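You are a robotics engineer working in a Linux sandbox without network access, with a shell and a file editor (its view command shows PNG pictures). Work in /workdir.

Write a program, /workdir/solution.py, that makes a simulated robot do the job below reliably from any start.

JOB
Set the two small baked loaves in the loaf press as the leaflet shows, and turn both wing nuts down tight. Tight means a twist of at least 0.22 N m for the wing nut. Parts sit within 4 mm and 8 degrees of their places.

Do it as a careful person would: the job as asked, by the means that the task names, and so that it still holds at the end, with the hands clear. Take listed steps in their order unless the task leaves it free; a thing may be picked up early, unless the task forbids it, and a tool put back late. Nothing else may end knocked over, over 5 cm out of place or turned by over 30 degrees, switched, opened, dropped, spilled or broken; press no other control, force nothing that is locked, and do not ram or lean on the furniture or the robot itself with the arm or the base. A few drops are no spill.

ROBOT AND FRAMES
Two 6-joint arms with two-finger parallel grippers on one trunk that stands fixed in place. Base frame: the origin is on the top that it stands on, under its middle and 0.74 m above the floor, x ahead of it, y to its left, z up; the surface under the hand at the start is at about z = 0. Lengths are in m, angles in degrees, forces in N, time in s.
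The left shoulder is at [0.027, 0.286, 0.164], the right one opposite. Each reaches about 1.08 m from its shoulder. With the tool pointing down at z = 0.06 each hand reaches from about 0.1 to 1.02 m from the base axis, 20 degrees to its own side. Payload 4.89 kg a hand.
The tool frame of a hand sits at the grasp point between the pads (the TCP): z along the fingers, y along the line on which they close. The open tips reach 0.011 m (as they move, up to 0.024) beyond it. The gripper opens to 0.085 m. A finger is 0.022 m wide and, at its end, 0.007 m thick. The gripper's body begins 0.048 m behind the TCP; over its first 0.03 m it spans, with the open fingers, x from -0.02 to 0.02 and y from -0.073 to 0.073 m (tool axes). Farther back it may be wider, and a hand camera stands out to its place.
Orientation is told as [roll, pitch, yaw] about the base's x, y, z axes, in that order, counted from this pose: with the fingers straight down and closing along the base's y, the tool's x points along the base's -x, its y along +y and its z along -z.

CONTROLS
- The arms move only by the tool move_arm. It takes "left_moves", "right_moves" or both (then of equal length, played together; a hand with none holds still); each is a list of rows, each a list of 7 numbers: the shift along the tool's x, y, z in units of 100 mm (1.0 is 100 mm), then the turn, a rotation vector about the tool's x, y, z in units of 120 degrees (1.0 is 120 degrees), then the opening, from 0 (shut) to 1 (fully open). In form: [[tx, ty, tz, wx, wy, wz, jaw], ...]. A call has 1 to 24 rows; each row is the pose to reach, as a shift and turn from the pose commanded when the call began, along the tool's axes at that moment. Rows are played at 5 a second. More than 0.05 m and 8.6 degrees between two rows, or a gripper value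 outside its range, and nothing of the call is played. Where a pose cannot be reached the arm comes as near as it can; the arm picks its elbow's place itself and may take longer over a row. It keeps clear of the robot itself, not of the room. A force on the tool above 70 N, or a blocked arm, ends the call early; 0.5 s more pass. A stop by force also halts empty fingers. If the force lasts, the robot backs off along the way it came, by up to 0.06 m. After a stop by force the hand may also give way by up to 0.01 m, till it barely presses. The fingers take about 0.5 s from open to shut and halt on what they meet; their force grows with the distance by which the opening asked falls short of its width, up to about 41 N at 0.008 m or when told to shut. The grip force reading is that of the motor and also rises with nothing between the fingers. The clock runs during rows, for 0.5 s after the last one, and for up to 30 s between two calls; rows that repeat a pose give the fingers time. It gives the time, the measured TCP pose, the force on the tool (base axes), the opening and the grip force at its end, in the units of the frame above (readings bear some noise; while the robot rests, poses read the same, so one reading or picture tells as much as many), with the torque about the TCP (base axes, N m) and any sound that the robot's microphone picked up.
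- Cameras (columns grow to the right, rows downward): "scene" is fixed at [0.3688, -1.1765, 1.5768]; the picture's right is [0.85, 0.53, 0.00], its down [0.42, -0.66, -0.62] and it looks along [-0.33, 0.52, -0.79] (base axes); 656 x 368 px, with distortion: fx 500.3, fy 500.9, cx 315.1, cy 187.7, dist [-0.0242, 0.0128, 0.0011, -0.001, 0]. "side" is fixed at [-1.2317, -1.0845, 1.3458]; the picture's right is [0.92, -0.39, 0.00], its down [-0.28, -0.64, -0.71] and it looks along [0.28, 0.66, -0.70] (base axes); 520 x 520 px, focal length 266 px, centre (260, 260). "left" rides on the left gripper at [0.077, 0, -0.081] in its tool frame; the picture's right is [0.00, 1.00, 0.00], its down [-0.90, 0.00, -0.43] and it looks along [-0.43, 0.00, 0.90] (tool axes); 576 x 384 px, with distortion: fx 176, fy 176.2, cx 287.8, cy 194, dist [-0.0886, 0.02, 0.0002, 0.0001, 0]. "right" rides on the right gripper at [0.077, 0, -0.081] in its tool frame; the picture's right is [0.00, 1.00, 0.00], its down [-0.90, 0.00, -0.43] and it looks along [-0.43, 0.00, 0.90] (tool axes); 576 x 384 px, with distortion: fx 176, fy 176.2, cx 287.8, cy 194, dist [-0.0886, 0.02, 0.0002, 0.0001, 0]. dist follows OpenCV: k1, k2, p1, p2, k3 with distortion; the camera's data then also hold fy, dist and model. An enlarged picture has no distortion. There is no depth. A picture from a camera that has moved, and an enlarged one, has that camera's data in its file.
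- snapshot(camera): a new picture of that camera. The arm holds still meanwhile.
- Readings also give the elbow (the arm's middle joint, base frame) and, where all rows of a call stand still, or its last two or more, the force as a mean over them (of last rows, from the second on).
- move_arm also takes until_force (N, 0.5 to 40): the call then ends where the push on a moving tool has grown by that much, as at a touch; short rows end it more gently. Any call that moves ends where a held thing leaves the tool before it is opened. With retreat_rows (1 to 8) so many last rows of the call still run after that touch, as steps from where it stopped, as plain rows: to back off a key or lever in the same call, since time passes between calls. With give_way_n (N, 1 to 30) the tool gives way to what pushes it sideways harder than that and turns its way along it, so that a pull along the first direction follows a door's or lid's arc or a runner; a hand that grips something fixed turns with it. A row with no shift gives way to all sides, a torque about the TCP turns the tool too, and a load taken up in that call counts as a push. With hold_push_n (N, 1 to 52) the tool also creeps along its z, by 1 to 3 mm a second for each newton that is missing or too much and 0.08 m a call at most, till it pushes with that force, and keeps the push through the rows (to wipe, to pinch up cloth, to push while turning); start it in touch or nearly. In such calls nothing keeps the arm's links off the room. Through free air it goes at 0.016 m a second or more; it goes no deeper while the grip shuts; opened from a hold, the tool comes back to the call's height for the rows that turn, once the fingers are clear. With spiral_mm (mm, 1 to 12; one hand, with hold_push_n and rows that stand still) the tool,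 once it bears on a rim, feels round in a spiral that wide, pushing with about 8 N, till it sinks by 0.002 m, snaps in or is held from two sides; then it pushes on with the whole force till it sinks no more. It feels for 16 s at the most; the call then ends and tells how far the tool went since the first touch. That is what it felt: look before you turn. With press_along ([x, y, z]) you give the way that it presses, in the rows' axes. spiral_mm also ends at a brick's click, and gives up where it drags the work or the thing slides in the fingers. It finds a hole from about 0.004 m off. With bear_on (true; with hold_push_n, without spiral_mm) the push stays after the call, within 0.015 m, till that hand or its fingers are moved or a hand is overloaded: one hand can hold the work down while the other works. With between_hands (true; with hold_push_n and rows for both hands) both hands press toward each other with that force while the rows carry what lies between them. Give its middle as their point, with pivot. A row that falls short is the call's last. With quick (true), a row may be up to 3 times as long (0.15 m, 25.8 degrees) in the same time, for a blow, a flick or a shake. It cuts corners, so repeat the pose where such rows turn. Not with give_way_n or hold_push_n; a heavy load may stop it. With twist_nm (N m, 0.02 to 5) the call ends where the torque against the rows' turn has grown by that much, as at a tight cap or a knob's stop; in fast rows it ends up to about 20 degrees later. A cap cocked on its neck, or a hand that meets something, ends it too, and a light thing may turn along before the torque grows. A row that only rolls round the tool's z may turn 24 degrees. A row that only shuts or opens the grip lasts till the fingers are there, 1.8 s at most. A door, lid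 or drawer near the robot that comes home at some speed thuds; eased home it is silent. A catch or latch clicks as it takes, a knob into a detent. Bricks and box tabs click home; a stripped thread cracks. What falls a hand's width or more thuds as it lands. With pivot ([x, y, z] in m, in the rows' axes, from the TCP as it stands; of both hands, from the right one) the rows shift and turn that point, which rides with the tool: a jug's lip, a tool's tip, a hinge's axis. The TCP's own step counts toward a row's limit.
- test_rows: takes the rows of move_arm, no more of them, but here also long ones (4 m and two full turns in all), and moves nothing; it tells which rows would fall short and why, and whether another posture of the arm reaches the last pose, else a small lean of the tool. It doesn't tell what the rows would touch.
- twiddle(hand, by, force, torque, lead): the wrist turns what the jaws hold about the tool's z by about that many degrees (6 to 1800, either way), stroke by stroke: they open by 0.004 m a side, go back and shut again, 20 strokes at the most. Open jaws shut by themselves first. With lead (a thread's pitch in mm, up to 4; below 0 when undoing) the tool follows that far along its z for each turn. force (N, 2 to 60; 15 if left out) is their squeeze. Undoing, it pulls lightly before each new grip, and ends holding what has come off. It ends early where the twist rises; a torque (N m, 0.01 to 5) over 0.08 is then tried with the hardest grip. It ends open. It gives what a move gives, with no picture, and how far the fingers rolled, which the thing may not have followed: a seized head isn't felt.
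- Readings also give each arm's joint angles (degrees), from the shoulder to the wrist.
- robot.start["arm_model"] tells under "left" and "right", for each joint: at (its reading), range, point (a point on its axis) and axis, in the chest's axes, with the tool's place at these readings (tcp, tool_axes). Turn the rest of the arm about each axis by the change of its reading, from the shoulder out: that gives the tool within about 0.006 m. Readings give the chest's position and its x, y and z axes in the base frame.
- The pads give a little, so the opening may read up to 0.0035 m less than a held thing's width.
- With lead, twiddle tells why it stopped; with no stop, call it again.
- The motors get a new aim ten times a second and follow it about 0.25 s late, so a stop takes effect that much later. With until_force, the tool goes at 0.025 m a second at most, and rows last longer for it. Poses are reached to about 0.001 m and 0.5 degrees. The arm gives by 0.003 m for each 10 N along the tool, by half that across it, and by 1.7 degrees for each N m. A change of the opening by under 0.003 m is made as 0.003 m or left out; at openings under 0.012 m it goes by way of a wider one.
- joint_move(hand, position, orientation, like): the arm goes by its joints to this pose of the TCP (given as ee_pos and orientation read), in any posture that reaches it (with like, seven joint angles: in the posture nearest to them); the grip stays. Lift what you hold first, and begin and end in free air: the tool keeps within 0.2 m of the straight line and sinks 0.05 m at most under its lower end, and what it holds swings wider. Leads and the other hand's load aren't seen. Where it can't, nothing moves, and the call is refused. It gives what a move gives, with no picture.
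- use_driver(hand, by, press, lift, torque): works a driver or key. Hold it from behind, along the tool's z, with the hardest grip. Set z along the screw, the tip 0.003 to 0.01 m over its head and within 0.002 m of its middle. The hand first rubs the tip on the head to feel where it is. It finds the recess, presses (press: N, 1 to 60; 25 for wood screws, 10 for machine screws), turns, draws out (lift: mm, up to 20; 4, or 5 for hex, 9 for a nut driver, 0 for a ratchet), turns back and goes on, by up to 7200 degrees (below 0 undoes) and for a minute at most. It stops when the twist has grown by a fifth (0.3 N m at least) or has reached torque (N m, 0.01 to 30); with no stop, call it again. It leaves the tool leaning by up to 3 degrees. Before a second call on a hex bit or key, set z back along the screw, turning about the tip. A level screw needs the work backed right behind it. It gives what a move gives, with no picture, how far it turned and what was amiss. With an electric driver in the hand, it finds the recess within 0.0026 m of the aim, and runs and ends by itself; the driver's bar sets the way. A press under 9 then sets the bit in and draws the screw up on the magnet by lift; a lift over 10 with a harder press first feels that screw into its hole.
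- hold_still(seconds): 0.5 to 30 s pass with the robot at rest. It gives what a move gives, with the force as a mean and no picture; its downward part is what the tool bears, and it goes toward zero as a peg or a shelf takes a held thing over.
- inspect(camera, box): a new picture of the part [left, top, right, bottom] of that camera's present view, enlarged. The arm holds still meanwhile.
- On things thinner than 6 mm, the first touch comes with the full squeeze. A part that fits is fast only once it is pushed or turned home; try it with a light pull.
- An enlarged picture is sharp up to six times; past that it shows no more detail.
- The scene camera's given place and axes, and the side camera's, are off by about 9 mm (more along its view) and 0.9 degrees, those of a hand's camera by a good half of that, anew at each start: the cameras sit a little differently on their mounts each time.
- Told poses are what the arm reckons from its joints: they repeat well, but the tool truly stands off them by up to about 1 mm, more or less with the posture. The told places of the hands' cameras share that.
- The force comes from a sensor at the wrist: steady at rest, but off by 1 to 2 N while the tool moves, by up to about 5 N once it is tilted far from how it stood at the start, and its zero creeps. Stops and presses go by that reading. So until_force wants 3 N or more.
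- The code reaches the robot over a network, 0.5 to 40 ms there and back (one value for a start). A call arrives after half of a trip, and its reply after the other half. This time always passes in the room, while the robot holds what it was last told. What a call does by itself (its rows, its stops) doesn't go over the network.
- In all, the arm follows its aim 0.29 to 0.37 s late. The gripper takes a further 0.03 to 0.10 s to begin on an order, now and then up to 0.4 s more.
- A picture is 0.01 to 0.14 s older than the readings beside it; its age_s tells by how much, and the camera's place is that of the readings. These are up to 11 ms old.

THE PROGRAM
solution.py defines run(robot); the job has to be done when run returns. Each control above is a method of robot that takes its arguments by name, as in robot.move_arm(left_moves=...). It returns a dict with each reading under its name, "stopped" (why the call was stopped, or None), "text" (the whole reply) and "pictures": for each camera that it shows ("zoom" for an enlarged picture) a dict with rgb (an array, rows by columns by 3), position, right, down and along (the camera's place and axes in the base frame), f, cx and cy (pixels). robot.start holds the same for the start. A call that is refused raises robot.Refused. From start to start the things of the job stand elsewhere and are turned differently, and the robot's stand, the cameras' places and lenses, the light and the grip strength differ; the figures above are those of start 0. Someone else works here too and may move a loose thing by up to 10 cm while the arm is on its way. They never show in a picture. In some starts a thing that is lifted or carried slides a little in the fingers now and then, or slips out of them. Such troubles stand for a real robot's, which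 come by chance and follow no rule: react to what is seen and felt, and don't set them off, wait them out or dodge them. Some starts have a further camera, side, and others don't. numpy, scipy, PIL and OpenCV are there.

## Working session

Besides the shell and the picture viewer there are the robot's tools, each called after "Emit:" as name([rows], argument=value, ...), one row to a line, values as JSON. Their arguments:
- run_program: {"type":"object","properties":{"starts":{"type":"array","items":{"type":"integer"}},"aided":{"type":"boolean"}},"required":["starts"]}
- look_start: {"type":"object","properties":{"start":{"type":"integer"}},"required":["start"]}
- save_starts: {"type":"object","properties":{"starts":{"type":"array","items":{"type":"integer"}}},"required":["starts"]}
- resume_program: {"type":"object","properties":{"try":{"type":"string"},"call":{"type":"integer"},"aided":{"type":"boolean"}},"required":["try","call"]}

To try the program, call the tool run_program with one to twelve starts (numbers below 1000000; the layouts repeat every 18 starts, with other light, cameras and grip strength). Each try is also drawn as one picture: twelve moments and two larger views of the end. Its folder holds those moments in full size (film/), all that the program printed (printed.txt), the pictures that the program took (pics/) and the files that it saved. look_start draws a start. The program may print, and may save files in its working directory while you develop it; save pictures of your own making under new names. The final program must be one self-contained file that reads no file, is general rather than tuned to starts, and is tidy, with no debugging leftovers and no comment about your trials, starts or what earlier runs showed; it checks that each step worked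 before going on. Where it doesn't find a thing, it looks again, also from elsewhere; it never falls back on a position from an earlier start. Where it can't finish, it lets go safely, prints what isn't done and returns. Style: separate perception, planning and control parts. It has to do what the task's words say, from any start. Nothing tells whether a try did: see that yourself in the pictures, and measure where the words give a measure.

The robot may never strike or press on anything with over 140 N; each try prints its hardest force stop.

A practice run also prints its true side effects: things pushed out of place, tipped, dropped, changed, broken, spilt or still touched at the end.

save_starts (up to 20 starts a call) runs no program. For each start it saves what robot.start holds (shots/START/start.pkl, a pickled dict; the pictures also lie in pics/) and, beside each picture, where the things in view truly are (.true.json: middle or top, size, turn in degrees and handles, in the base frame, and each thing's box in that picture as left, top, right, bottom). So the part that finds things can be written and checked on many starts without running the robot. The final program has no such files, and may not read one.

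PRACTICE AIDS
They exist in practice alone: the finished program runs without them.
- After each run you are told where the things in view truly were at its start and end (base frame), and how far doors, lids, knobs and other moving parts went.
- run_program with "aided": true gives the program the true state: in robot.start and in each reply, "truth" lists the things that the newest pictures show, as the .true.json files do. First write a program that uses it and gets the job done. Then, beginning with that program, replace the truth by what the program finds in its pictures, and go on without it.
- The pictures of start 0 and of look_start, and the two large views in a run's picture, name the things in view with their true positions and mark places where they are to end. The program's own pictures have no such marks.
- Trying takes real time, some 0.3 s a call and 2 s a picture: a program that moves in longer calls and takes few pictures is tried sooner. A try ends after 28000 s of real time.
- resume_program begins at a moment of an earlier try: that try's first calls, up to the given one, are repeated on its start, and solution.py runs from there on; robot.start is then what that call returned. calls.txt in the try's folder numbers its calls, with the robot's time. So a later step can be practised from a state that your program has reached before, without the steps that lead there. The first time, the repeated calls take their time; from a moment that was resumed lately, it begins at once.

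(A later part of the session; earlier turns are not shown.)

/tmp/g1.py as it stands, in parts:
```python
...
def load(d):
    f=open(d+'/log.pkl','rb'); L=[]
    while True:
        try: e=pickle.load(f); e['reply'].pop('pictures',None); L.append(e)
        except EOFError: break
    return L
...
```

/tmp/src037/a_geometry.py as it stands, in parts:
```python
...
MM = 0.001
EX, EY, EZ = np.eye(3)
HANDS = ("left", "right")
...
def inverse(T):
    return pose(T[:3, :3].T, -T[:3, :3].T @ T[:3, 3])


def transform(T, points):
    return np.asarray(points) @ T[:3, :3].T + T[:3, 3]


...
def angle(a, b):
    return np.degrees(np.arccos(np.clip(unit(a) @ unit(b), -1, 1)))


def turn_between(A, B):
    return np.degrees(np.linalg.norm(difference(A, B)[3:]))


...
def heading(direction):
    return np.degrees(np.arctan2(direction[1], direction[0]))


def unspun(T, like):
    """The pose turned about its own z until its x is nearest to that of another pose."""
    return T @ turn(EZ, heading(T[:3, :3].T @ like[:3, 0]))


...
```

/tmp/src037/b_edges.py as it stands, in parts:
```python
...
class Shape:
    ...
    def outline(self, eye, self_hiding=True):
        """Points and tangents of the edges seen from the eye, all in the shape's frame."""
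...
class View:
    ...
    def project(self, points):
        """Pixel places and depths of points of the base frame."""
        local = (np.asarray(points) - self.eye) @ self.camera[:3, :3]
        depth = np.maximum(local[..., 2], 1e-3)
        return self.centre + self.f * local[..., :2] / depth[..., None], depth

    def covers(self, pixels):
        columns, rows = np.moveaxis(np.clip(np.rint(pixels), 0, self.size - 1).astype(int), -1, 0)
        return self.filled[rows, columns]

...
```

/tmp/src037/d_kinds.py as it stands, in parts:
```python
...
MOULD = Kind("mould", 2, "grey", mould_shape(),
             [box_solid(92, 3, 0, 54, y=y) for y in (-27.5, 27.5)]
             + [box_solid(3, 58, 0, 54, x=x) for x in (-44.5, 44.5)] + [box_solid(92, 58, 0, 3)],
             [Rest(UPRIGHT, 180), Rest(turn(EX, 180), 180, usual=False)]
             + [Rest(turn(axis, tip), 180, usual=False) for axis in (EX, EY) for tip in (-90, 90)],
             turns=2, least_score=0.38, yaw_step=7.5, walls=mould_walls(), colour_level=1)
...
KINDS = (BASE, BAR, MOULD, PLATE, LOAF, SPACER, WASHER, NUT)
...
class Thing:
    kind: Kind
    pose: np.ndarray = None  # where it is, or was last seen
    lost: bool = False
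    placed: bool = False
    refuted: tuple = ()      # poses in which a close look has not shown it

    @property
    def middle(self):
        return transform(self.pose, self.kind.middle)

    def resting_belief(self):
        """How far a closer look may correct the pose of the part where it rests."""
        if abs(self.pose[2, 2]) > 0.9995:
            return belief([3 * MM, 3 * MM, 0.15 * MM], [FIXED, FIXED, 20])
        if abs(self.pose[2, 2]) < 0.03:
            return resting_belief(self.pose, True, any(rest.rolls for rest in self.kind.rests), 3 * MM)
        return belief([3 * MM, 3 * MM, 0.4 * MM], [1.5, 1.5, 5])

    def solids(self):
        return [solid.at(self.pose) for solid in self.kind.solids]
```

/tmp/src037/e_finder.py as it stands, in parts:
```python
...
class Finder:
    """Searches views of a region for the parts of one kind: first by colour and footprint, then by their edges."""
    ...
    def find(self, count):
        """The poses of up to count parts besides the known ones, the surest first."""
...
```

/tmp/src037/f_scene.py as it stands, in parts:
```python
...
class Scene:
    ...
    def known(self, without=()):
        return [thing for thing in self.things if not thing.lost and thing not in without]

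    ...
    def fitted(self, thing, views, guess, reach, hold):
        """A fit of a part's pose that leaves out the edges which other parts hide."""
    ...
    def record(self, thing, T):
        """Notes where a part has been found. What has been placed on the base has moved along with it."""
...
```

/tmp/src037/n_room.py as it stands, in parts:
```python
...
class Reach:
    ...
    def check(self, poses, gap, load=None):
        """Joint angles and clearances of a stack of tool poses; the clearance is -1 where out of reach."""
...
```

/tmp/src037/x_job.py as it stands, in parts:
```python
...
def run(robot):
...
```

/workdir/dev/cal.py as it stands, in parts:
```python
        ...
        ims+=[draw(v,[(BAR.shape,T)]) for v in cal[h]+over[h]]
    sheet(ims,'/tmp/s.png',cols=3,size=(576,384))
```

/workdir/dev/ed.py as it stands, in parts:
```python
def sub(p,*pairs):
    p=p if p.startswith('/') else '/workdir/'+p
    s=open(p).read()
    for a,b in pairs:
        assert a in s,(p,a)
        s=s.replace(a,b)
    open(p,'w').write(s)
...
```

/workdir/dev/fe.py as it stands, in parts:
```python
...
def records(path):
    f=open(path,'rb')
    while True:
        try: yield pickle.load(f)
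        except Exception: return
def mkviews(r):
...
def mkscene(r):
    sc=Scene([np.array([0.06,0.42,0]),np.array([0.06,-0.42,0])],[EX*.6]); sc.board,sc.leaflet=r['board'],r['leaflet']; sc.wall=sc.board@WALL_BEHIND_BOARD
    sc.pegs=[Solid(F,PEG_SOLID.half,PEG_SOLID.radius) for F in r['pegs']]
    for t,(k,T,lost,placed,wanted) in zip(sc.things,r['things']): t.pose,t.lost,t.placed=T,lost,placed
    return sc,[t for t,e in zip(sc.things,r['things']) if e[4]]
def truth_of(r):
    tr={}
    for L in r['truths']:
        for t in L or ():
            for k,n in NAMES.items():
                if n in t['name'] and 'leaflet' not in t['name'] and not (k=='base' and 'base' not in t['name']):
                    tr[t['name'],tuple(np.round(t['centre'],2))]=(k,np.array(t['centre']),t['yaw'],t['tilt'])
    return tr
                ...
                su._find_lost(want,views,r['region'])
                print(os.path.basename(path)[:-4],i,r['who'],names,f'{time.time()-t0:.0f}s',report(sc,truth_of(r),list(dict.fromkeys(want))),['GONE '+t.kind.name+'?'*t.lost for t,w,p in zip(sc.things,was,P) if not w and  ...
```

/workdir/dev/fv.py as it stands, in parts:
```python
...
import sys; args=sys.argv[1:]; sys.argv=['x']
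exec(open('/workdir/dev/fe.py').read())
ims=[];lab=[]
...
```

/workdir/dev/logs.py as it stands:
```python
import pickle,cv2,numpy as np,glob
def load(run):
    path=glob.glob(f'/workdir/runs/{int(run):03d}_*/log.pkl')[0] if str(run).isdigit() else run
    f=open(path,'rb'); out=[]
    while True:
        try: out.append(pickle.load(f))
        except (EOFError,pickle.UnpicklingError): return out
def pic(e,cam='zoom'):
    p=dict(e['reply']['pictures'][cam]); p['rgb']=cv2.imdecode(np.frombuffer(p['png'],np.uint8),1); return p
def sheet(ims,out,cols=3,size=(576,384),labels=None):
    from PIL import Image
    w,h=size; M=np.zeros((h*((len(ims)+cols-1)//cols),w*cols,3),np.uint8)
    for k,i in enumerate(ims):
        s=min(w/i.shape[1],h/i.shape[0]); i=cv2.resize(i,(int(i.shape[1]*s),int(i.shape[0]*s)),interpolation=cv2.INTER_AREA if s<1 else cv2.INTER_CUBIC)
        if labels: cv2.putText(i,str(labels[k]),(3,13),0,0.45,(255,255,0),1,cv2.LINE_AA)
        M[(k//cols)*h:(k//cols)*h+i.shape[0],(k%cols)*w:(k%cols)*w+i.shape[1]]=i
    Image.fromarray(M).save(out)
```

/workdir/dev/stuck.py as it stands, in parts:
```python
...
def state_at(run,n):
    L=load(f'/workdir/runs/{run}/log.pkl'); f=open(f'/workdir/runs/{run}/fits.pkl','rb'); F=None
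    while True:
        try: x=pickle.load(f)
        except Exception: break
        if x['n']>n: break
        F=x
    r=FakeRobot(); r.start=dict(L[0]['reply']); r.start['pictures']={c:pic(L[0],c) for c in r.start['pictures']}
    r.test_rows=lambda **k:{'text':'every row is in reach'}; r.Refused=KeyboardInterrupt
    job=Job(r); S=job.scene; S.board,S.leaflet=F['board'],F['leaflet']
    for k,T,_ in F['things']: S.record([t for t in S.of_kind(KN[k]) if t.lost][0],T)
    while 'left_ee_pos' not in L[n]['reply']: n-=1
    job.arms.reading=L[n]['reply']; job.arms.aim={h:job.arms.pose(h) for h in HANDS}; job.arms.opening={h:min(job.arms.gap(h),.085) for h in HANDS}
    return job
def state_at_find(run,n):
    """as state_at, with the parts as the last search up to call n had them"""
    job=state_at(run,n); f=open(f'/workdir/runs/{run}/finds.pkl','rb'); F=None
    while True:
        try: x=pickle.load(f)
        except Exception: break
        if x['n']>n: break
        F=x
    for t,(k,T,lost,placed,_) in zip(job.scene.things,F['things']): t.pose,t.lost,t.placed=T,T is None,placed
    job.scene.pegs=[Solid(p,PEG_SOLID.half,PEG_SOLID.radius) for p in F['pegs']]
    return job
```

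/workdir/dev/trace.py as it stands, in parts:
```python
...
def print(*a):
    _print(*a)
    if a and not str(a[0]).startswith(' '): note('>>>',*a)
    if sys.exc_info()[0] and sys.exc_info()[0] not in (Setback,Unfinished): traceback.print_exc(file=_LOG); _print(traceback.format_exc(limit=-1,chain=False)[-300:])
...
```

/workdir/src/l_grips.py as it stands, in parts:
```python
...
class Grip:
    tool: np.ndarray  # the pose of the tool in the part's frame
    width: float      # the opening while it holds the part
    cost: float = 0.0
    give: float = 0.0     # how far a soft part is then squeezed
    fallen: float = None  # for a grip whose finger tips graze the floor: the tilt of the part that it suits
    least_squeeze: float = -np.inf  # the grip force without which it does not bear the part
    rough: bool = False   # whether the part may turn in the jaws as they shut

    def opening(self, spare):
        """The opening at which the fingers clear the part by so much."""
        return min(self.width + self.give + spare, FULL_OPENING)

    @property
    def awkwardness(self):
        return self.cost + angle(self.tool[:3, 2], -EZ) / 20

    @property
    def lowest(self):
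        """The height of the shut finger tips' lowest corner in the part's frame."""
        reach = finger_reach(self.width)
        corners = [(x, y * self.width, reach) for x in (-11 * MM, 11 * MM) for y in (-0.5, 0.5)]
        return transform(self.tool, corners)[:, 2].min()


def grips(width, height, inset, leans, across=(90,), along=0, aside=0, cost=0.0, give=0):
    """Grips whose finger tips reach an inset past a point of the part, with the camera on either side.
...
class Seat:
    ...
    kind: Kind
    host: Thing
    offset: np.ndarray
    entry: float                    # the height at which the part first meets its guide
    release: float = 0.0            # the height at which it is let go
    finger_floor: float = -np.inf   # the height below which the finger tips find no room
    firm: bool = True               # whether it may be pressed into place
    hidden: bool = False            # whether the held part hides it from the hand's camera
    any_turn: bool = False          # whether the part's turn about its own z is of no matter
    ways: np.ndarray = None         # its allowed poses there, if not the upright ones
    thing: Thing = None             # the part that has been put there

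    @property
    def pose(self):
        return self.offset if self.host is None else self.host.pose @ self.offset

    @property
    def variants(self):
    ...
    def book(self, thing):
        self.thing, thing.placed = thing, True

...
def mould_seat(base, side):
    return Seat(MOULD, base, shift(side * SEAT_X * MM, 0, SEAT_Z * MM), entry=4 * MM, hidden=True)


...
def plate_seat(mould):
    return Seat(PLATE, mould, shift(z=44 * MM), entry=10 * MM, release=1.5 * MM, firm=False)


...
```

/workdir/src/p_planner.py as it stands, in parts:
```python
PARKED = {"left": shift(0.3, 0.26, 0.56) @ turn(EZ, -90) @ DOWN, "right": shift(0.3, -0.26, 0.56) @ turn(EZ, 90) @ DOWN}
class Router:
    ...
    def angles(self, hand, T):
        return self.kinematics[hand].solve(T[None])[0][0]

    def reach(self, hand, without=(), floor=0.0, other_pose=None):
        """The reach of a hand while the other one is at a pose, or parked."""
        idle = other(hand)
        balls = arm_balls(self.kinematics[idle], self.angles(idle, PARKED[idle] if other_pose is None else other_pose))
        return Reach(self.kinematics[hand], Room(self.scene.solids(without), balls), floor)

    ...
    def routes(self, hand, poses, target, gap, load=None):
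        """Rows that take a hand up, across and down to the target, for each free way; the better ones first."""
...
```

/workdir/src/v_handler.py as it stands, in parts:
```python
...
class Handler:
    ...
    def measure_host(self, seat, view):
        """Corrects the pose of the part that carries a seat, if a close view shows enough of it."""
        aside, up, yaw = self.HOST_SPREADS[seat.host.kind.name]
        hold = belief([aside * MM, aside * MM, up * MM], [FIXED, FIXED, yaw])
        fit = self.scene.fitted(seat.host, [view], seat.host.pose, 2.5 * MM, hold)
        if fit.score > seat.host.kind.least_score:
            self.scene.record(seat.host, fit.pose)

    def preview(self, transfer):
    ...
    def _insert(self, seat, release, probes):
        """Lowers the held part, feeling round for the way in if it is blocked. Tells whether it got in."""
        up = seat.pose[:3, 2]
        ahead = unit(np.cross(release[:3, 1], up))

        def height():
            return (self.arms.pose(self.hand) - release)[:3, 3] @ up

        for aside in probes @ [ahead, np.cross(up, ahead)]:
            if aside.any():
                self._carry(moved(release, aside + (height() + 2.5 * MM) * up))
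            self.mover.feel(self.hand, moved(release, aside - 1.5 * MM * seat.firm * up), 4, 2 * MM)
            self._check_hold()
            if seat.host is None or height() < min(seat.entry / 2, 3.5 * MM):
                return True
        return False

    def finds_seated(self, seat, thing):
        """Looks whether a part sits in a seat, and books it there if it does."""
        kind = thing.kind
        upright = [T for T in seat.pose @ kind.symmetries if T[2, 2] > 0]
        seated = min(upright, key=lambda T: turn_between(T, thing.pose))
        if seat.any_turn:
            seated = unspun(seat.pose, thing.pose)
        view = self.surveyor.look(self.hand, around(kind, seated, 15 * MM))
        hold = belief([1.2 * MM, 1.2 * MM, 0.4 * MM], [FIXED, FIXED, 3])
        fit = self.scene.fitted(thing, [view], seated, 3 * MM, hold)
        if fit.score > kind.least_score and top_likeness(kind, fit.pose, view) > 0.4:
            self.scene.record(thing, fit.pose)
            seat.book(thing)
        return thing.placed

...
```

```bash
cd /workdir && cat dev/ed.py; cat > /tmp/e.py <<'E'
exec(open('/workdir/dev/ed.py').read())
sub('src/l_grips.py',
('''    any_turn: bool = False          # whether the part's turn about its own z is of no matter
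''','''    shallow: bool = False           # whether only touch can tell a part that is in it from one that sits on its rim
    any_turn: bool = False          # whether the part's turn about its own z is of no matter
'''),
('''    @property
    def shallow(self):
        """Whether only touch can tell a part that is in the seat from one that sits on its rim."""
        return self.entry < 6 * MM

''','''    @property
    def slack(self):
        """How far above the height of its release a part may be stopped, and still count as in."""
        return min(self.entry / 2, 3.5 * MM) if self.firm else 1.5 * MM

    def nearest(self, T):
        """The pose of a part that sits rightly in the seat, turned as little as may be from a pose."""
        if self.any_turn:
            return unspun(self.pose, T)
        upright = [right for right in self.pose @ self.kind.symmetries if right[2, 2] > 0]
        return min(upright, key=lambda right: turn_between(right, T))

'''),
("self.thing, thing.placed = thing, True","self.thing, thing.seat, thing.placed = thing, self, True"),
("entry=4 * MM, hidden=True)","entry=4 * MM, hidden=True, shallow=True)"),
("entry=10 * MM, release=1.5 * MM, firm=False)","entry=10 * MM, release=1.5 * MM, firm=False, shallow=True)"))
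sub('src/d_kinds.py',('''    placed: bool = False
''','''    placed: bool = False
    seat: "Seat" = None      # where it has been placed
'''))
sub('src/v_handler.py',
('''        aside, up, yaw = self.HOST_SPREADS[seat.host.kind.name]
''','''        host = seat.host
        aside, up, yaw = self.HOST_SPREADS[host.kind.name]
'''),
('''        fit = self.scene.fitted(seat.host, [view], seat.host.pose, 2.5 * MM, hold)
        if fit.score > seat.host.kind.least_score:
            self.scene.record(seat.host, fit.pose)
''','''        guess = host.seat.nearest(host.pose) if host.kind is MOULD else host.pose  # the ridges leave it little play
        fit = self.scene.fitted(host, [view], guess, 2.5 * MM, hold)
        if fit.score > host.kind.least_score:
            self.scene.record(host, fit.pose)
'''),
("height() < min(seat.entry / 2, 3.5 * MM)","height() < seat.slack"),
('''        kind = thing.kind
        upright = [T for T in seat.pose @ kind.symmetries if T[2, 2] > 0]
        seated = min(upright, key=lambda T: turn_between(T, thing.pose))
        if seat.any_turn:
            seated = unspun(seat.pose, thing.pose)
''','''        kind, seated = thing.kind, seat.nearest(thing.pose)
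'''))
E
python3 /tmp/e.py; grep -n "no free way" runs/039_start176/notes.txt | head -3; grep -B28 -m1 "no free way" runs/039_start176/notes.txt | cut -c1-220
```

```text
def sub(p,*pairs):
    p=p if p.startswith('/') else '/workdir/'+p
    s=open(p).read()
    for a,b in pairs:
        assert a in s,(p,a)
        s=s.replace(a,b)
    open(p,'w').write(s)
def between(p,a,b,new):
    p=p if p.startswith('/') else '/workdir/'+p
    s=open(p).read(); i=s.index(a); j=s.index(b,i+1) if b else len(s); open(p,'w').write(s[:i]+new+s[j:])
582: 2618 #2022 >>> Setback: the left hand finds no free way.
584: 2621 #2024 >>> Setback: the left hand finds no free way.
585: 2625 #2026 >>> Setback: the left hand finds no free way.
 2172 #1752   fit misses washer 0.65 seen1.00 d [ 0.2  0.5  0.1 -0.  -0.  -0. ] err[ 0.2  0.3 -0.4] yaw0.0 tilt0.0/0
 2172 #1752   fit misses washer 0.62 seen1.00 d [ 0.3  0.4  0.1  0.  -0.   0. ] err[ 0.2  0.4 -0.2] yaw0.0 tilt0.0/0
 2172 #1752   fit misses wing nut 0.67 seen1.00 d [ 0.1  0.6  0.   0.   0.9 -0. ] err[-0.3  0.3  0.6] yaw0.2 tilt89.4/90
 2211 #1768   fit misses washer 0.64 seen1.00 d [ 0.3 -0.2  0.  -0.   0.  -0. ] err[ 0.2 -0.3 -0.3] yaw0.0 tilt0.0/0
 2211 #1768   fit misses wing nut 0.54 seen1.00 d [0.  0.  0.  0.3 0.4 0. ] err[-0.3 -0.3  0.5] yaw0.4 tilt89.9/90
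 2244 #1787   fit misses base 0.69 seen0.26 d [ 0.5  0.4 -0.1 -0.  -0.  -0.1] err[0.1 0.  0.9] yaw-0.6 tilt0.0/0
 2510 #1967 ABANDONED wing nut [198.8 118.3  22.6]
 2510 #1967 >>> Setback: a wing nut is not to be found.
 2556 #1973 PICK wing nut left [275.6 102.7  20.4] cost 0.0+0.1+2.6 tilt 0/64 STAGE
 2562 #1977   fit refit wing nut 0.64 seen1.00 d [ 0.4  0.3  0.   0.3 -0.2 -0.2] err[ 0.  -0.   0.4] yaw0.3 tilt90.4/90
 2566 #1979   feel False left [ 0.5 -0.9 -0.4] dF [ 0.3 -0.3  0.1]
 2567 #1981   fit refit wing nut 0.72 seen1.00 d [ 0.3 -0.1  0.  -1.1  0.3 -0.9] err[0.4 0.  0.4] yaw-0.6 tilt90.5/90
 2567 #1981   fit refit wing nut 0.67 seen1.00 d [-0.3  0.2  0.2  0.8 -0.2  0.8] err[0.1 0.1 0.6] yaw0.2 tilt90.5/90
 2574 #1986   held gap 41.4 N 33.7 F [ 1.5 -1.   0. ]
 2580 #1990   fit _measure_hold wing nut 0.70 seen0.96 d [ 0.2  0.2  0.3 -0.  -0.  -0.1] err[ 0.1 -0.4  0.2] yaw0.2 tilt26.5/26
 2580 #1990   in hand d [ 0.2  0.3 -0.1 -0.1 -0.   0. ]
 2582 #1993   fit _measure_hold wing nut 0.77 seen0.96 d [ 0.1 -0.1  0.2 -0.  -0.  -0. ] err[ 1.2 -0.6 -0.1] yaw-0.3 tilt26.3/26
 2582 #1993   in hand d [ 0.1 -0.  -0.2 -0.  -0.   0. ]
 2585 #1995   feel False left [ 0.3 -0.1  0.3] dF [0.2 0.  0.4]
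 2588 #1999 PICK wing nut left [253.8 130.7  22.3] cost 0.0+0.1+0.2 tilt 0/0 
 2595 #2003   fit refit wing nut 0.66 seen1.00 d [-1.2  1.   0.   0.   0.  -0.4] err[ 0.6 -0.3 -0.7] yaw0.2 tilt0.0/0
 2600 #2005   feel False left [ 0.2 -0.3 -0.2] dF [ 0.4 -0.6 -0.1]
 2601 #2007   fit refit wing nut 0.75 seen1.00 d [ 0.2 -0.1  0.1  0.   0.   0.2] err[ 0.9 -0.4 -0.6] yaw0.3 tilt0.0/0
 2601 #2007   fit refit wing nut 0.71 seen1.00 d [-0.2  0.2  0.2  0.   0.  -0.1] err[ 0.7 -0.2 -0.4] yaw0.2 tilt0.0/0
 2606 #2012   held gap 42.2 N 34.2 F [ 1.8 -0.7  0. ]
 2606 #2012 ARRIVED wing nut 3
 2615 #2019 DROPPED wing nut at [-137.1  -32.7  175. ] now [(array([-136.9,  -32. ,   28.6]), 0), (array([231.6,  19.8,  10.5]), 180)]
 2615 #2019 >>> Setback: a wing nut was dropped.
 2618 #2022 >>> Setback: the left hand finds no free way.
```

```bash
cd /workdir && cat > /tmp/t2.py <<'E'
exec(open('/workdir/dev/stuck.py').read())
np.set_printoptions(precision=3,suppress=True)
job=state_at_find('039_start176',2021); A=job.arms; S=job.scene
print({h:(A.aim[h][:3,3],heading(A.aim[h][:3,1]),angle(A.aim[h][:3,2],-EZ)) for h in HANDS}, A.opening)
for t in S.things: print(t.kind.name,t.lost,t.placed,None if t.pose is None else t.middle)
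r=job.planner.router
print(np.round(r.angles('left',A.aim['left'])))
print(r.reach('left').check(A.aim['left'][None],A.opening['left']))
print(len(list(r.routes('left',A.aim,PARKED['left'],A.opening['left']))))
L=load('/workdir/runs/039_start176/log.pkl')
for e in L[2012:2026]: print(e['n'],e['name'],e['reply'].get('left_ee_pos'),e['reply'].get('left_joint angles'),e['reply'].get('stopped'),e['reply']['text'][:200] if e['name']=='test_rows' else '')
E
python3 /tmp/t2.py
```

```text
{'left': (array([ 0.209, -0.252,  0.233]), np.float64(38.400000000000006), np.float64(0.3000000000005263)), 'right': (array([ 0.3  , -0.261,  0.56 ]), np.float64(179.9005235969148), np.float64(0.3162276215233868))} {'left': 0.0699, 'right': 0.0699}
base False True [ 0.192 -0.112  0.081]
bar False True [ 0.192 -0.113  0.121]
mould False True [ 0.198 -0.058  0.057]
mould False True [ 0.185 -0.164  0.057]
plate False True [ 0.185 -0.165  0.089]
plate False True [ 0.202 -0.048  0.093]
loaf False True [ 0.196 -0.06   0.054]
loaf False True [ 0.187 -0.165  0.054]
spacer False True [ 0.185 -0.165  0.098]
spacer False True [ 0.202 -0.049  0.102]
washer False False [0.42  0.08  0.022]
washer False False [0.42  0.135 0.022]
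wing nut False False [0.199 0.118 0.023]
wing nut False False [0.276 0.103 0.02 ]
[ 66.  26.  74. 100.  90.  15.]
(array([[ 66.223,  26.426,  73.894, 100.403,  89.708,  14.597]]), array([-0.]))
0
2012 test_rows None None None every row is in reach
2013 move_arm [0.2053, 0.0122, 0.2026] [52.2, -7.4, 0.0, 118.5, 111.1, 89.7, 0.6] None 
2014 hold_still [0.2054, 0.0123, 0.2027] [52.2, -7.4, 0.0, 118.5, 111.1, 89.7, 0.6] None 
2015 move_arm [0.2085, -0.2524, 0.1872] [66.2, 27.9, 0.0, 78.5, 106.4, 89.7, 14.7] None 
2016 move_arm [0.2085, -0.2523, 0.1871] [66.2, 27.9, 0.0, 78.5, 106.5, 89.7, 14.6] None 
2017 hold_still [0.2085, -0.2523, 0.1871] [66.2, 27.9, 0.0, 78.5, 106.5, 89.7, 14.6] None 
2018 inspect None None None 
2019 move_arm [0.2085, -0.2523, 0.1871] [66.2, 27.9, 0.0, 78.5, 106.5, 89.7, 14.6] None 
2020 move_arm [0.2086, -0.2522, 0.2327] [66.2, 26.4, 0.0, 73.9, 100.4, 89.7, 14.6] None 
2021 hold_still [0.2087, -0.2522, 0.2325] [66.2, 26.4, 0.0, 73.9, 100.4, 89.7, 14.6] None 
2022 move_arm [0.2087, -0.2523, 0.2325] [66.2, 26.4, 0.0, 73.9, 100.4, 89.7, 14.6] None 
2023 hold_still [0.2087, -0.2522, 0.2326] [66.2, 26.4, 0.0, 73.9, 100.4, 89.7, 14.6] None 
2024 move_arm [0.2087, -0.2522, 0.2325] [66.2, 26.4, 0.0, 73.9, 100.4, 89.7, 14.6] None 
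2025 hold_still [0.2087, -0.2522, 0.2326] [66.2, 26.4, 0.0, 73.9, 100.4, 89.7, 14.6] None 
```

```bash
cd /workdir && for r in runs/039_*; do echo $r; grep "DROPPED\|ARRIVED\|ABANDONED\|ROUGH\|>>> Setback\|  found" $r/notes.txt | grep -v "was dropped\|no free way\|spacer\|mould\|loaf" | sed 's/array(//g; s/Setback: //; s/  */ /g' | cut -c1-125 | awk '/DROPPED/{f=1} f' | cut -d' ' -f3- | awk '{k=$0; sub(/^#[0-9]+ /,"",k); if(k!=p) print; p=k}' | head -44; done
```

```text
runs/039_start172
#523 DROPPED wing nut at [ 99. -33.2 175. ] now [([160. , -88.6, 7.4]), 90), ([ -55.9, -156.8, 7.4]), 90)]
#566 found [384. 204.6 20.4] err[ 0. -0.4 0.4] yaw-0.2 tilt89.3/90
#607 ARRIVED wing nut 2
#614 DROPPED wing nut at [-56.3 42.3 175. ] now [([-55.2, 42.2, 28.4]), 0), ([ -55.9, -156.8, 7.4]), 90)]
#941 >>> a wing nut is not to be found.
#1343 ABANDONED wing nut [251.7 -10.8 170. ]
#1343 >>> a wing nut is not to be found.
#1385 ARRIVED wing nut 3
#1392 DROPPED wing nut at [ 55.1 28.2 175. ] now [([-54.9, 42.1, 28.7]), 0), ([55.1, 28.1, 82.6]), 0)]
#1707 >>> a wing nut is not to be found.
#1751 >>> a wing nut is not where it was.
#2111 ABANDONED wing nut [524.8 145.2 20.6]
#2111 >>> a wing nut is not to be found.
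#2164 ARRIVED washer 1
#2171 DROPPED washer at [-114.7 15.4 175. ] now [([-117. , 110.1, -10.4]), 0), ([ 85.2, -174.8, 9.5]), 0)]
#2236 found [184.6 -71.5 2.2] err[-0.4 0.5 0.2] yaw0.0 tilt0.0/0
#2250 ARRIVED washer 2
#2257 DROPPED washer at [-103.8 36.6 175. ] now [([-106.4, 74.5, 1.4]), 180), ([ 84.6, -175.6, 9.4]), 0)]
#2300 found [219.7 -61.3 14.2] err[-0.3 -0.3 0.2] yaw0.0 tilt0.0/180
#2301 ROUGH width 24
#2313 >>> a washer is not between the fingers.
#2354 ROUGH width 24
#2366 >>> a washer is not between the fingers.
#2409 found [226.3 -58.5 14.3] err[-0.7 -0.5 0.3] yaw0.0 tilt0.0/180
#2410 ROUGH width 24
#2423 >>> a washer is not between the fingers.
#2466 found [230.5 -57.3 14.3] err[-0.5 -0.3 0.3] yaw0.0 tilt0.0/180
#2467 ROUGH width 24
#2480 >>> a washer is not between the fingers.
#2560 found [232.9 -55.6 14.4] err[-0.1 0.4 0.4] yaw0.0 tilt0.0/180
#2561 ROUGH width 24
#2573 >>> a washer is not between the fingers.
#2616 found [232.9 -59. 14.3] err[-0.1 -0. 0.3] yaw0.0 tilt0.0/180
#2617 ROUGH width 24
#2630 ABANDONED washer [232.9 -58.2 16.7]
#2630 >>> a washer is not between the fingers.
#2650 ARRIVED washer 3
#2657 DROPPED washer at [ 9.7 -40.3 175. ] now [([-99.4, 60.5, 1.4]), 180), ([ 9.6, -45.6, 19.4]), 180)]
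#2698 ROUGH width 24
#2710 >>> a washer is not between the fingers.
#2757 found [233.6 -54.3 14.3] err[-0.4 -0.3 0.3] yaw0.0 tilt0.0/180
#2758 ROUGH width 23
#2771 >>> a washer is not between the fingers.
#2814 found [233.8 -54. 14.3] err[-0.2 -0. 0.3] yaw0.0 tilt0.0/180
runs/039_start173
#504 DROPPED wing nut at [-107.2 24.4 175. ] now [([ -81. , -158.1, 7.4]), 90), ([-153.2, 34.8, 18.4]), 144)]
#878 >>> a wing nut is not to be found.
#1315 ABANDONED wing nut [249.6 -32.4 157.8]
#1315 >>> a wing nut is not to be found.
#1363 ARRIVED wing nut 2
#1370 DROPPED wing nut at [-127.6 -3.9 175. ] now [([-155.9, -131.1, 7.6]), 124), ([-153.1, 34.9, 18.6]), 144)]
#1500 found [376.3 -60.6 19.9] err[ 0.3 0.4 -0.1] yaw0.2 tilt124.0/124
#1541 ARRIVED wing nut 3
#1548 DROPPED wing nut at [ 28. 41.7 175. ] now [([ 25.6, 140.7, -4.5]), 90), ([-153.4, 34.7, 18.5]), 144)]
#1629 ARRIVED wing nut 4
#1636 DROPPED wing nut at [114.8 15.2 175. ] now [([ 80.6, 129.7, -1.5]), 0), ([-153.4, 34.7, 18.5]), 144)]
#1697 found [115.1 176. 10.3] err[ 0.1 -0. -0.7] yaw-0.1 tilt0.0/0
#1711 ARRIVED wing nut 5
#1718 DROPPED wing nut at [ 65.2 34.2 175. ] now [([ 22.5, 212.1, -4.4]), 90), ([-153.2, 34.8, 18.6]), 144)]
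#1837 found [ 32.7 117.9 8.2] err[-0.3 -0.1 0.2] yaw0.1 tilt91.4/90
#1909 ARRIVED wing nut 6
#1939 ARRIVED washer 1
#1946 DROPPED washer at [-133.2 -11.7 175. ] now [([-121. , -42.2, 19.5]), 0), ([ 85.2, -174.8, 9.5]), 0)]
#2010 found [286.8 -25.8 32.4] err[-0.2 0.2 0.4] yaw0.0 tilt0.0/0
#2011 ROUGH width 24
#2023 >>> a washer is not between the fingers.
#2066 found [286.3 -23. 32.4] err[0.3 0. 0.4] yaw0.0 tilt0.0/0
#2067 ROUGH width 24
#2079 >>> a washer is not between the fingers.
#2120 ROUGH width 24
#2124 >>> a washer is not where it was.
#2466 ABANDONED washer [283.9 -20.3 32.6]
#2466 >>> a washer is not to be found.
#2482 ARRIVED washer 2
#2489 DROPPED washer at [ 55.2 -34.2 175. ] now [([-115.2, -39.1, 19.6]), 0), ([ 103.7, -202.2, 1.6]), 180)]
#2543 ARRIVED washer 3
#2550 DROPPED washer at [ 88.6 -4.7 175. ] now [([-115.2, -39.1, 19.6]), 0), ([ 88.8, -4.2, 115.6]), 180)]
#2611 found [249.6 183.8 128.3] err[ 0.6 -0.2 0.3] yaw0.0 tilt0.0/180
#2625 ARRIVED washer 4
runs/039_start174
#520 DROPPED wing nut at [-74. 12.9 175. ] now [([-73.4, 14.3, 124.9]), 0), ([-36.6, 250.4, 7.9]), 90)]
#660 found [252.1 44.1 136.9] err[ 0.1 0.1 -0.1] yaw-0.5 tilt0.0/0
#678 ARRIVED wing nut 2
#685 DROPPED wing nut at [-36.2 15.5 175. ] now [([-59.6, 115.6, 7.9]), 90), ([-36.6, 250.4, 7.9]), 90)]
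#731 found [354. 37. 20.4] err[-0. 0. 0.4] yaw-0.4 tilt89.7/90
#778 ARRIVED wing nut 3
#785 DROPPED wing nut at [-131.3 -1.5 175. ] now [([-197.1, -23.6, 4.9]), 149), ([-36.6, 250.4, 7.9]), 90)]
#825 >>> no hand can take a wing nut where it lies.
#867 found [490.3 22.9 20.5] err[ 0.3 -0.1 0.5] yaw0.1 tilt89.3/90
#910 found [205.6 164.6 18.4] err[-0.4 -0.4 1.4] yaw-0.1 tilt149.5/149
#911 ROUGH width 25
#977 found [223.3 250.3 20.3] err[-0.7 -0.7 0.3] yaw0.6 tilt90.1/90
#1091 ARRIVED wing nut 4
#1099 DROPPED wing nut at [100. 43.4 175. ] now [([157.2, 60.1, 7.9]), 90), ([-36.6, 250.4, 7.9]), 90)]
#1160 found [ 312.7 -182.9 20.4] err[-0.3 0.1 0.4] yaw0.3 tilt91.1/90
#1161 ROUGH width 34
#1226 found [ 337.7 -265.5 20.6] err[-0.3 -0.5 0.6] yaw-0.0 tilt89.3/90
#1267 ARRIVED wing nut 5
#1274 DROPPED wing nut at [ 60.2 29.3 175. ] now [([59.6, 28.9, 82.9]), 0), ([-35. , 249.7, 7.8]), 90)]
#1622 >>> a wing nut is not to be found.
#1971 ABANDONED wing nut [277.2 -87.9 168.5]
#1971 >>> a wing nut is not to be found.
#2016 ARRIVED wing nut 6
#2046 ARRIVED washer 1
#2053 DROPPED washer at [107.7 -32.5 175. ] now [([110.9, -33.9, 23. ]), 166), ([-142.6, 238.7, 9.9]), 0)]
#2433 >>> a washer is not to be found.
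#2806 ABANDONED washer [ 218.3 -143.5 33.5]
#2806 >>> a washer is not to be found.
#2859 ARRIVED washer 2
#2866 DROPPED washer at [-137.3 36.8 175. ] now [([111.1, -33.8, 23.1]), 166), ([-137.6, 36.8, 20. ]), 0)]
#2930 found [270.5 109.2 31.5] err[-0.5 0.2 -0.5] yaw0.0 tilt0.0/0
#2931 ROUGH width 24
#2935 >>> a washer is not where it was.
#2996 found [270.7 109.2 31.4] err[-0.3 0.2 -0.6] yaw0.0 tilt0.0/0
#2997 ROUGH width 24
#3009 >>> a washer is not between the fingers.
#3050 ROUGH width 24
#3058 >>> a washer is not where it was.
#3479 ABANDONED washer [266.8 105.5 31.2]
#3479 >>> a washer is not to be found.
runs/039_start176
#1140 DROPPED wing nut at [ 78.9 -38.8 175. ] now [([223. , -59.9, 7.3]), 90), ([ 113.4, -132.6, 10.3]), 0)]
#1183 found [336.3 -14.6 22.1] err[ 0.3 -0.6 -0.9] yaw0.1 tilt0.0/0
#1197 ARRIVED wing nut 2
#1204 DROPPED wing nut at [133. 0.4 175. ] now [([223. , -59.9, 7.3]), 90), ([231.2, 19.5, 10.3]), 180)]
#1573 >>> a wing nut is not to be found.
#1967 ABANDONED wing nut [198.8 118.3 22.6]
#1967 >>> a wing nut is not to be found.
#2012 ARRIVED wing nut 3
#2019 DROPPED wing nut at [-137.1 -32.7 175. ] now [([-136.9, -32. , 28.6]), 0), ([231.6, 19.8, 10.5]), 180)]
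#2038 ABANDONED wing nut [ 208.4 -252.4 169.2]
runs/039_start178
#564 DROPPED wing nut at [ 42.3 -3. 175. ] now [([-56.9, 202.9, 8.1]), 90), ([ 42. , -3.6, 125.1]), 0)]
#703 found [259.8 4.6 136.3] err[-0.2 -0.4 -0.7] yaw0.5 tilt0.0/0
#720 ARRIVED wing nut 2
#727 DROPPED wing nut at [ 66.1 -29.7 175. ] now [([-56.9, 202.9, 8.1]), 90), ([ 69.9, -118.9, -3.9]), 90)]
#774 found [142.2 -7.8 8.3] err[ 0.2 -0.8 0.3] yaw0.2 tilt90.5/90
#792 >>> a wing nut is not between the fingers.
#847 ARRIVED wing nut 3
#854 DROPPED wing nut at [100. 32.7 175. ] now [([-56.9, 202.9, 8.1]), 90), ([221.8, -12.3, 8.1]), 90)]
#915 found [ 227.3 -172.1 20.8] err[ 0.3 -0.1 0.8] yaw-0.2 tilt89.7/90
#955 ARRIVED wing nut 4
#962 DROPPED wing nut at [-56.1 7.6 175. ] now [([-56.7, 203.7, 8.7]), 90), ([-56.3, 7.9, 125.7]), 0)]
#1008 found [284. 100.6 136. ] err[ 0. -0.4 -1. ] yaw0.2 tilt0.0/0
#1025 ARRIVED wing nut 5
#1032 DROPPED wing nut at [-97. -2. 175.] now [([-56.7, 203.7, 8.7]), 90), ([-96.3, -2.5, 125.7]), 0)]
#1428 >>> a wing nut is not to be found.
#1789 ABANDONED wing nut [279.2 140.9 136.1]
#1789 >>> a wing nut is not to be found.
#1833 ARRIVED wing nut 6
#1863 ARRIVED washer 1
#1870 DROPPED washer at [-79.8 7. 175. ] now [([-47.8, 56.5, 11.6]), 116), ([-110. , 188.4, 10.6]), 0)]
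#2187 >>> a washer is not to be found.
#2548 ABANDONED washer [286. 123.8 166.2]
#2548 >>> a washer is not to be found.
#2601 ARRIVED washer 2
#2608 DROPPED washer at [104. -21.9 175. ] now [([-47.9, 56.7, 11.7]), 116), ([ 91.9, -111. , -9.3]), 0)]
#2670 found [145.4 -30.8 1.9] err[-0.6 -0.8 -0.1] yaw0.0 tilt0.0/0
#2685 ARRIVED washer 3
#2692 DROPPED washer at [-77. -11.1 175. ] now [([-47.6, 56.5, 11.8]), 116), ([-77.7, -11.1, 116.9]), 0)]
#3049 >>> a washer is not to be found.
#3246 found [268.2 125. 127.2] err[ 0.2 -0. -0.8] yaw0.0 tilt0.0/0
#3247 ROUGH width 24
#3354 found [290.4 285.8 14. ] err[ 0.4 -0.2 0. ] yaw0.0 tilt0.0/0
#3368 ARRIVED washer 4
runs/039_start179
#443 DROPPED wing nut at [116.3 -23.4 175. ] now [([ 84.3, -82.3, 7.3]), 90), ([ 148.7, -173.8, 7.3]), 90)]
#508 found [358.2 15.2 20.4] err[-0.8 1.2 0.4] yaw-0.4 tilt89.9/90
#548 ARRIVED wing nut 2
#555 DROPPED wing nut at [-77.5 7.4 175. ] now [([-78.1, 7. , 124.6]), 0), ([ 148.9, -173.3, 7.5]), 90)]
#707 found [ 253.3 -137.7 136.5] err[-203.7 -205.7 116.5] yaw55.5 tilt0.2/90
#721 ARRIVED wing nut 3
#728 DROPPED wing nut at [-56.8 30.4 175. ] now [([-43.4, 140.7, -4.4]), 90), ([ 148.9, -173.3, 7.5]), 90)]
#809 ARRIVED wing nut 4
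#816 DROPPED wing nut at [-84.7 -23. 175. ] now [([-46.6, -87.1, 7.5]), 90), ([ 148.9, -173.3, 7.5]), 90)]
#859 found [ 350. -116.5 20.1] err[0. 0.5 0.1] yaw0.3 tilt90.6/90
#903 ARRIVED wing nut 5
#910 DROPPED wing nut at [-84.7 -7.1 175. ] now [([-84.6, -6.8, 124.6]), 0), ([ 148.9, -173.3, 7.5]), 90)]
#1291 >>> a wing nut is not to be found.
#1699 ABANDONED wing nut [ 290.2 -130.5 128.9]
#1699 >>> a wing nut is not to be found.
#1741 ARRIVED wing nut 6
#1768 ARRIVED washer 1
#1775 DROPPED washer at [-113.9 -34.6 175. ] now [([-111.5, -37.9, 22.5]), 14), ([ 202.1, -173.6, 9.4]), 0)]
#2150 >>> a washer is not to be found.
#2548 ABANDONED washer [ 293.2 -175. 32.6]
#2548 >>> a washer is not to be found.
#2601 ARRIVED washer 2
#2608 DROPPED washer at [-120.5 -15.5 175. ] now [([-112.4, -38. , 19.5]), 0), ([-128. , -14.6, 28.5]), 60)]
#2935 >>> a washer is not to be found.
#3285 ABANDONED washer [ 270.7 -182.4 168.2]
#3285 >>> a washer is not to be found.
```

```bash
cd /workdir && cat > dev/why.py <<'E'
"""why.py RUN:n:kind ...: the first finder calls after call n, the candidates that they weigh and crops round the truth"""
import sys; args=sys.argv[1:]; sys.argv=['x']
exec(open('/workdir/dev/fe.py').read())
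np.set_printoptions(precision=2,suppress=True)
ims=[];lab=[]
for a in args:
    run,n,k,*cnt=a.split(':'); kind=[x for x in KINDS if k in x.name][0]; left=int(cnt[0]) if cnt else 1
    L=load(f'/workdir/runs/{run}/log.pkl') if 0 else None
    for r in records(f'/workdir/runs/{run}/finds.pkl'):
        if r['n']<int(n): continue
        if left==0: break
        left-=1
        sc,want=mkscene(r); views=mkviews(r); log=[]; o=Finder._apart
        def ap(s,fits,ls):
            if s.kind is kind: log[:]=fits
            return o(s,fits,ls)
        Finder._apart=ap; t0=time.time()
        tr=[v for v in truth_of(r).values() if v[0]==kind.name and not any(np.linalg.norm(t.middle-v[1])<0.008 for t in sc.known() if t.kind is kind)]
        got=Finder(kind,views,r['region'],sc).find(1); Finder._apart=o
        print(a,r['n'],r['who'],len(views),f'{time.time()-t0:.0f}s','true',[((v[1]*1e3).round().tolist(),v[3]) for v in tr],'GOT' if got and tr and np.linalg.norm(transform(got[0],kind.middle)-tr[0][1])<0.004 else 'WRONG' if got else 'none')
        print('   ',[(round(x.score,2),(transform(x.pose,kind.middle)*1e3).round().astype(int).tolist(),round(angle(x.pose[:3,2],EZ))) for x in sorted(log,key=lambda x:-x.score)[:4]])
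        if not tr: continue
        c=tr[0][1]
        for v in views:
            p,d=v.project(c); R=(kind.radius+.035)*v.f/d
            if not v.covers(p): continue
            M=np.array([[150/R,0,150-p[0]*150/R],[0,150/R,150-p[1]*150/R]]); im=cv2.warpAffine(v.rgb,M,(300,300),flags=cv2.INTER_CUBIC)
            for T in got:
                P=transform(T,kind.shape.outline(transform(inverse(T),v.eye))[0])
                for u in v.project(P)[0]@M[:,:2].T+M[:,2]: cv2.circle(im,tuple(np.round(u*8).astype(int)),6,(255,0,255),-1,cv2.LINE_AA,3)
            ims.append(im); lab.append(f"{run[-3:]} {r['n']} {r['who'][:8]}")
sheet(ims[:30],'/tmp/s.png',cols=4 if len(ims)<13 else 6,size=(260,260),labels=lab)
E
python3 dev/why.py 039_start172:614:nut 039_start172:1392:nut 039_start173:504:nut 039_start174:1274:nut 039_start176:1204:nut 039_start178:1032:nut 039_start179:910:nut 039_start174:2053:washer 039_start178:1870:washer 039_start178:2692:washer 039_start179:1775:washer 2>&1 | sed 's/np.float64//g'
```

```text
039_start172:614:nut 636 _search_round 2 22s true [([384.0, 205.0, 20.0], 90), ([409.0, 295.0, 51.0], 26), ([410.0, 295.0, 31.0], 26), ([413.0, 299.0, 23.0], 0), ([253.0, -10.0, 41.0], 0)] none
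    [((0.29), [275, 126, 90], 90), ((0.28), [253, -27, 41], 0), ((0.24), [323, -152, 20], 93), ((0.24), [323, -152, 20], 93)]
039_start172:1392:nut 1411 _search_round 2 26s true [([253.0, -10.0, 41.0], 0), ([452.0, -11.0, 20.0], 90), ([430.0, -64.0, 50.0], 26), ([430.0, -64.0, 31.0], 25), ([429.0, -69.0, 23.0], 0), ([267.0, 100.0, 95.0], 0)] none
    [((0.36), [267, -6, 133], 34), ((0.27), [267, 175, 38], 113), ((0.25), [256, -31, 41], 0), ((0.25), [315, 243, 20], 92)]
039_start173:504:nut 544 _search_round 2 31s true [([210.0, -58.0, 31.0], 144)] GOT
    [((0.56), [210, -58, 31], 144), ((0.32), [215, 138, 122], 150), ((0.23), [264, -72, 21], 82), ((0.21), [253, -68, 21], 86)]
039_start174:1274:nut 1314 refresh 4 40s true [([277.0, -88.0, 95.0], 0)] none
    [((0.35), [541, 244, 14], 117), ((0.32), [468, 132, 34], 90), ((0.32), [467, 188, 37], 86), ((0.31), [547, 244, 9], 87)]
039_start176:1204:nut 1244 _search_round 2 33s true [([198.0, 120.0, 23.0], 180)] none
    [((0.74), [276, 103, 21], 92), ((0.38), [198, 125, 23], 0), ((0.38), [198, 125, 23], 0), ((0.38), [164, -106, 133], 113)]
039_start178:1032:nut 1072 refresh 4 32s true [([279.0, 142.0, 137.0], 0)] none
    [((0.36), [535, 247, 24], 79), ((0.36), [535, 247, 24], 79), ((0.35), [470, 189, 36], 90), ((0.32), [535, 247, 24], 82)]
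039_start179:910:nut 932 _search_round 2 36s true [([350.0, -117.0, 20.0], 90), ([416.0, -124.0, 50.0], 26), ([418.0, -124.0, 30.0], 25), ([417.0, -129.0, 23.0], 0), ([266.0, -146.0, 137.0], 0)] WRONG
    [((0.58), [266, -145, 137], 0), ((0.33), [242, -25, 123], 102), ((0.27), [287, -193, 41], 87), ((0.24), [254, -238, 20], 90)]
039_start174:2053:washer 2093 _search_round 2 1s true [([218.0, -144.0, 35.0], 166)] GOT
    [((0.46), [218, -144, 32], 0), ((0.23), [293, -90, 32], 0), ((0.21), [272, -198, 14], 0), ((0.21), [272, -198, 14], 0)]
039_start178:1870:washer 1889 _search_round 2 2s true [([470.0, 185.0, 22.0], 0), ([331.0, 86.0, 23.0], 116)] none
    [((0.44), [411, 54, 38], 58), ((0.36), [282, 142, 127], 0), ((0.3), [309, 149, 31], 0), (0.25, [250, 185, 22], 0)]
039_start178:2692:washer 2714 _search_round 2 1s true [([331.0, 86.0, 23.0], 116), ([146.0, -30.0, 2.0], 0), ([268.0, 125.0, 128.0], 0)] none
    [((0.34), [321, 150, 31], 0), (0.22, [250, 185, 22], 0), ((0.2), [300, 227, 14], 0), ((0.19), [251, 182, 31], 0)]
039_start179:1775:washer 1815 _search_round 2 1s true [([294.0, -176.0, 35.0], 14)] GOT
    [((0.5), [293, -176, 32], 0), (0.41, [293, -178, 22], 0), ((0.25), [272, -143, 131], 30), (0.2, [240, -218, 22], 0)]
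```

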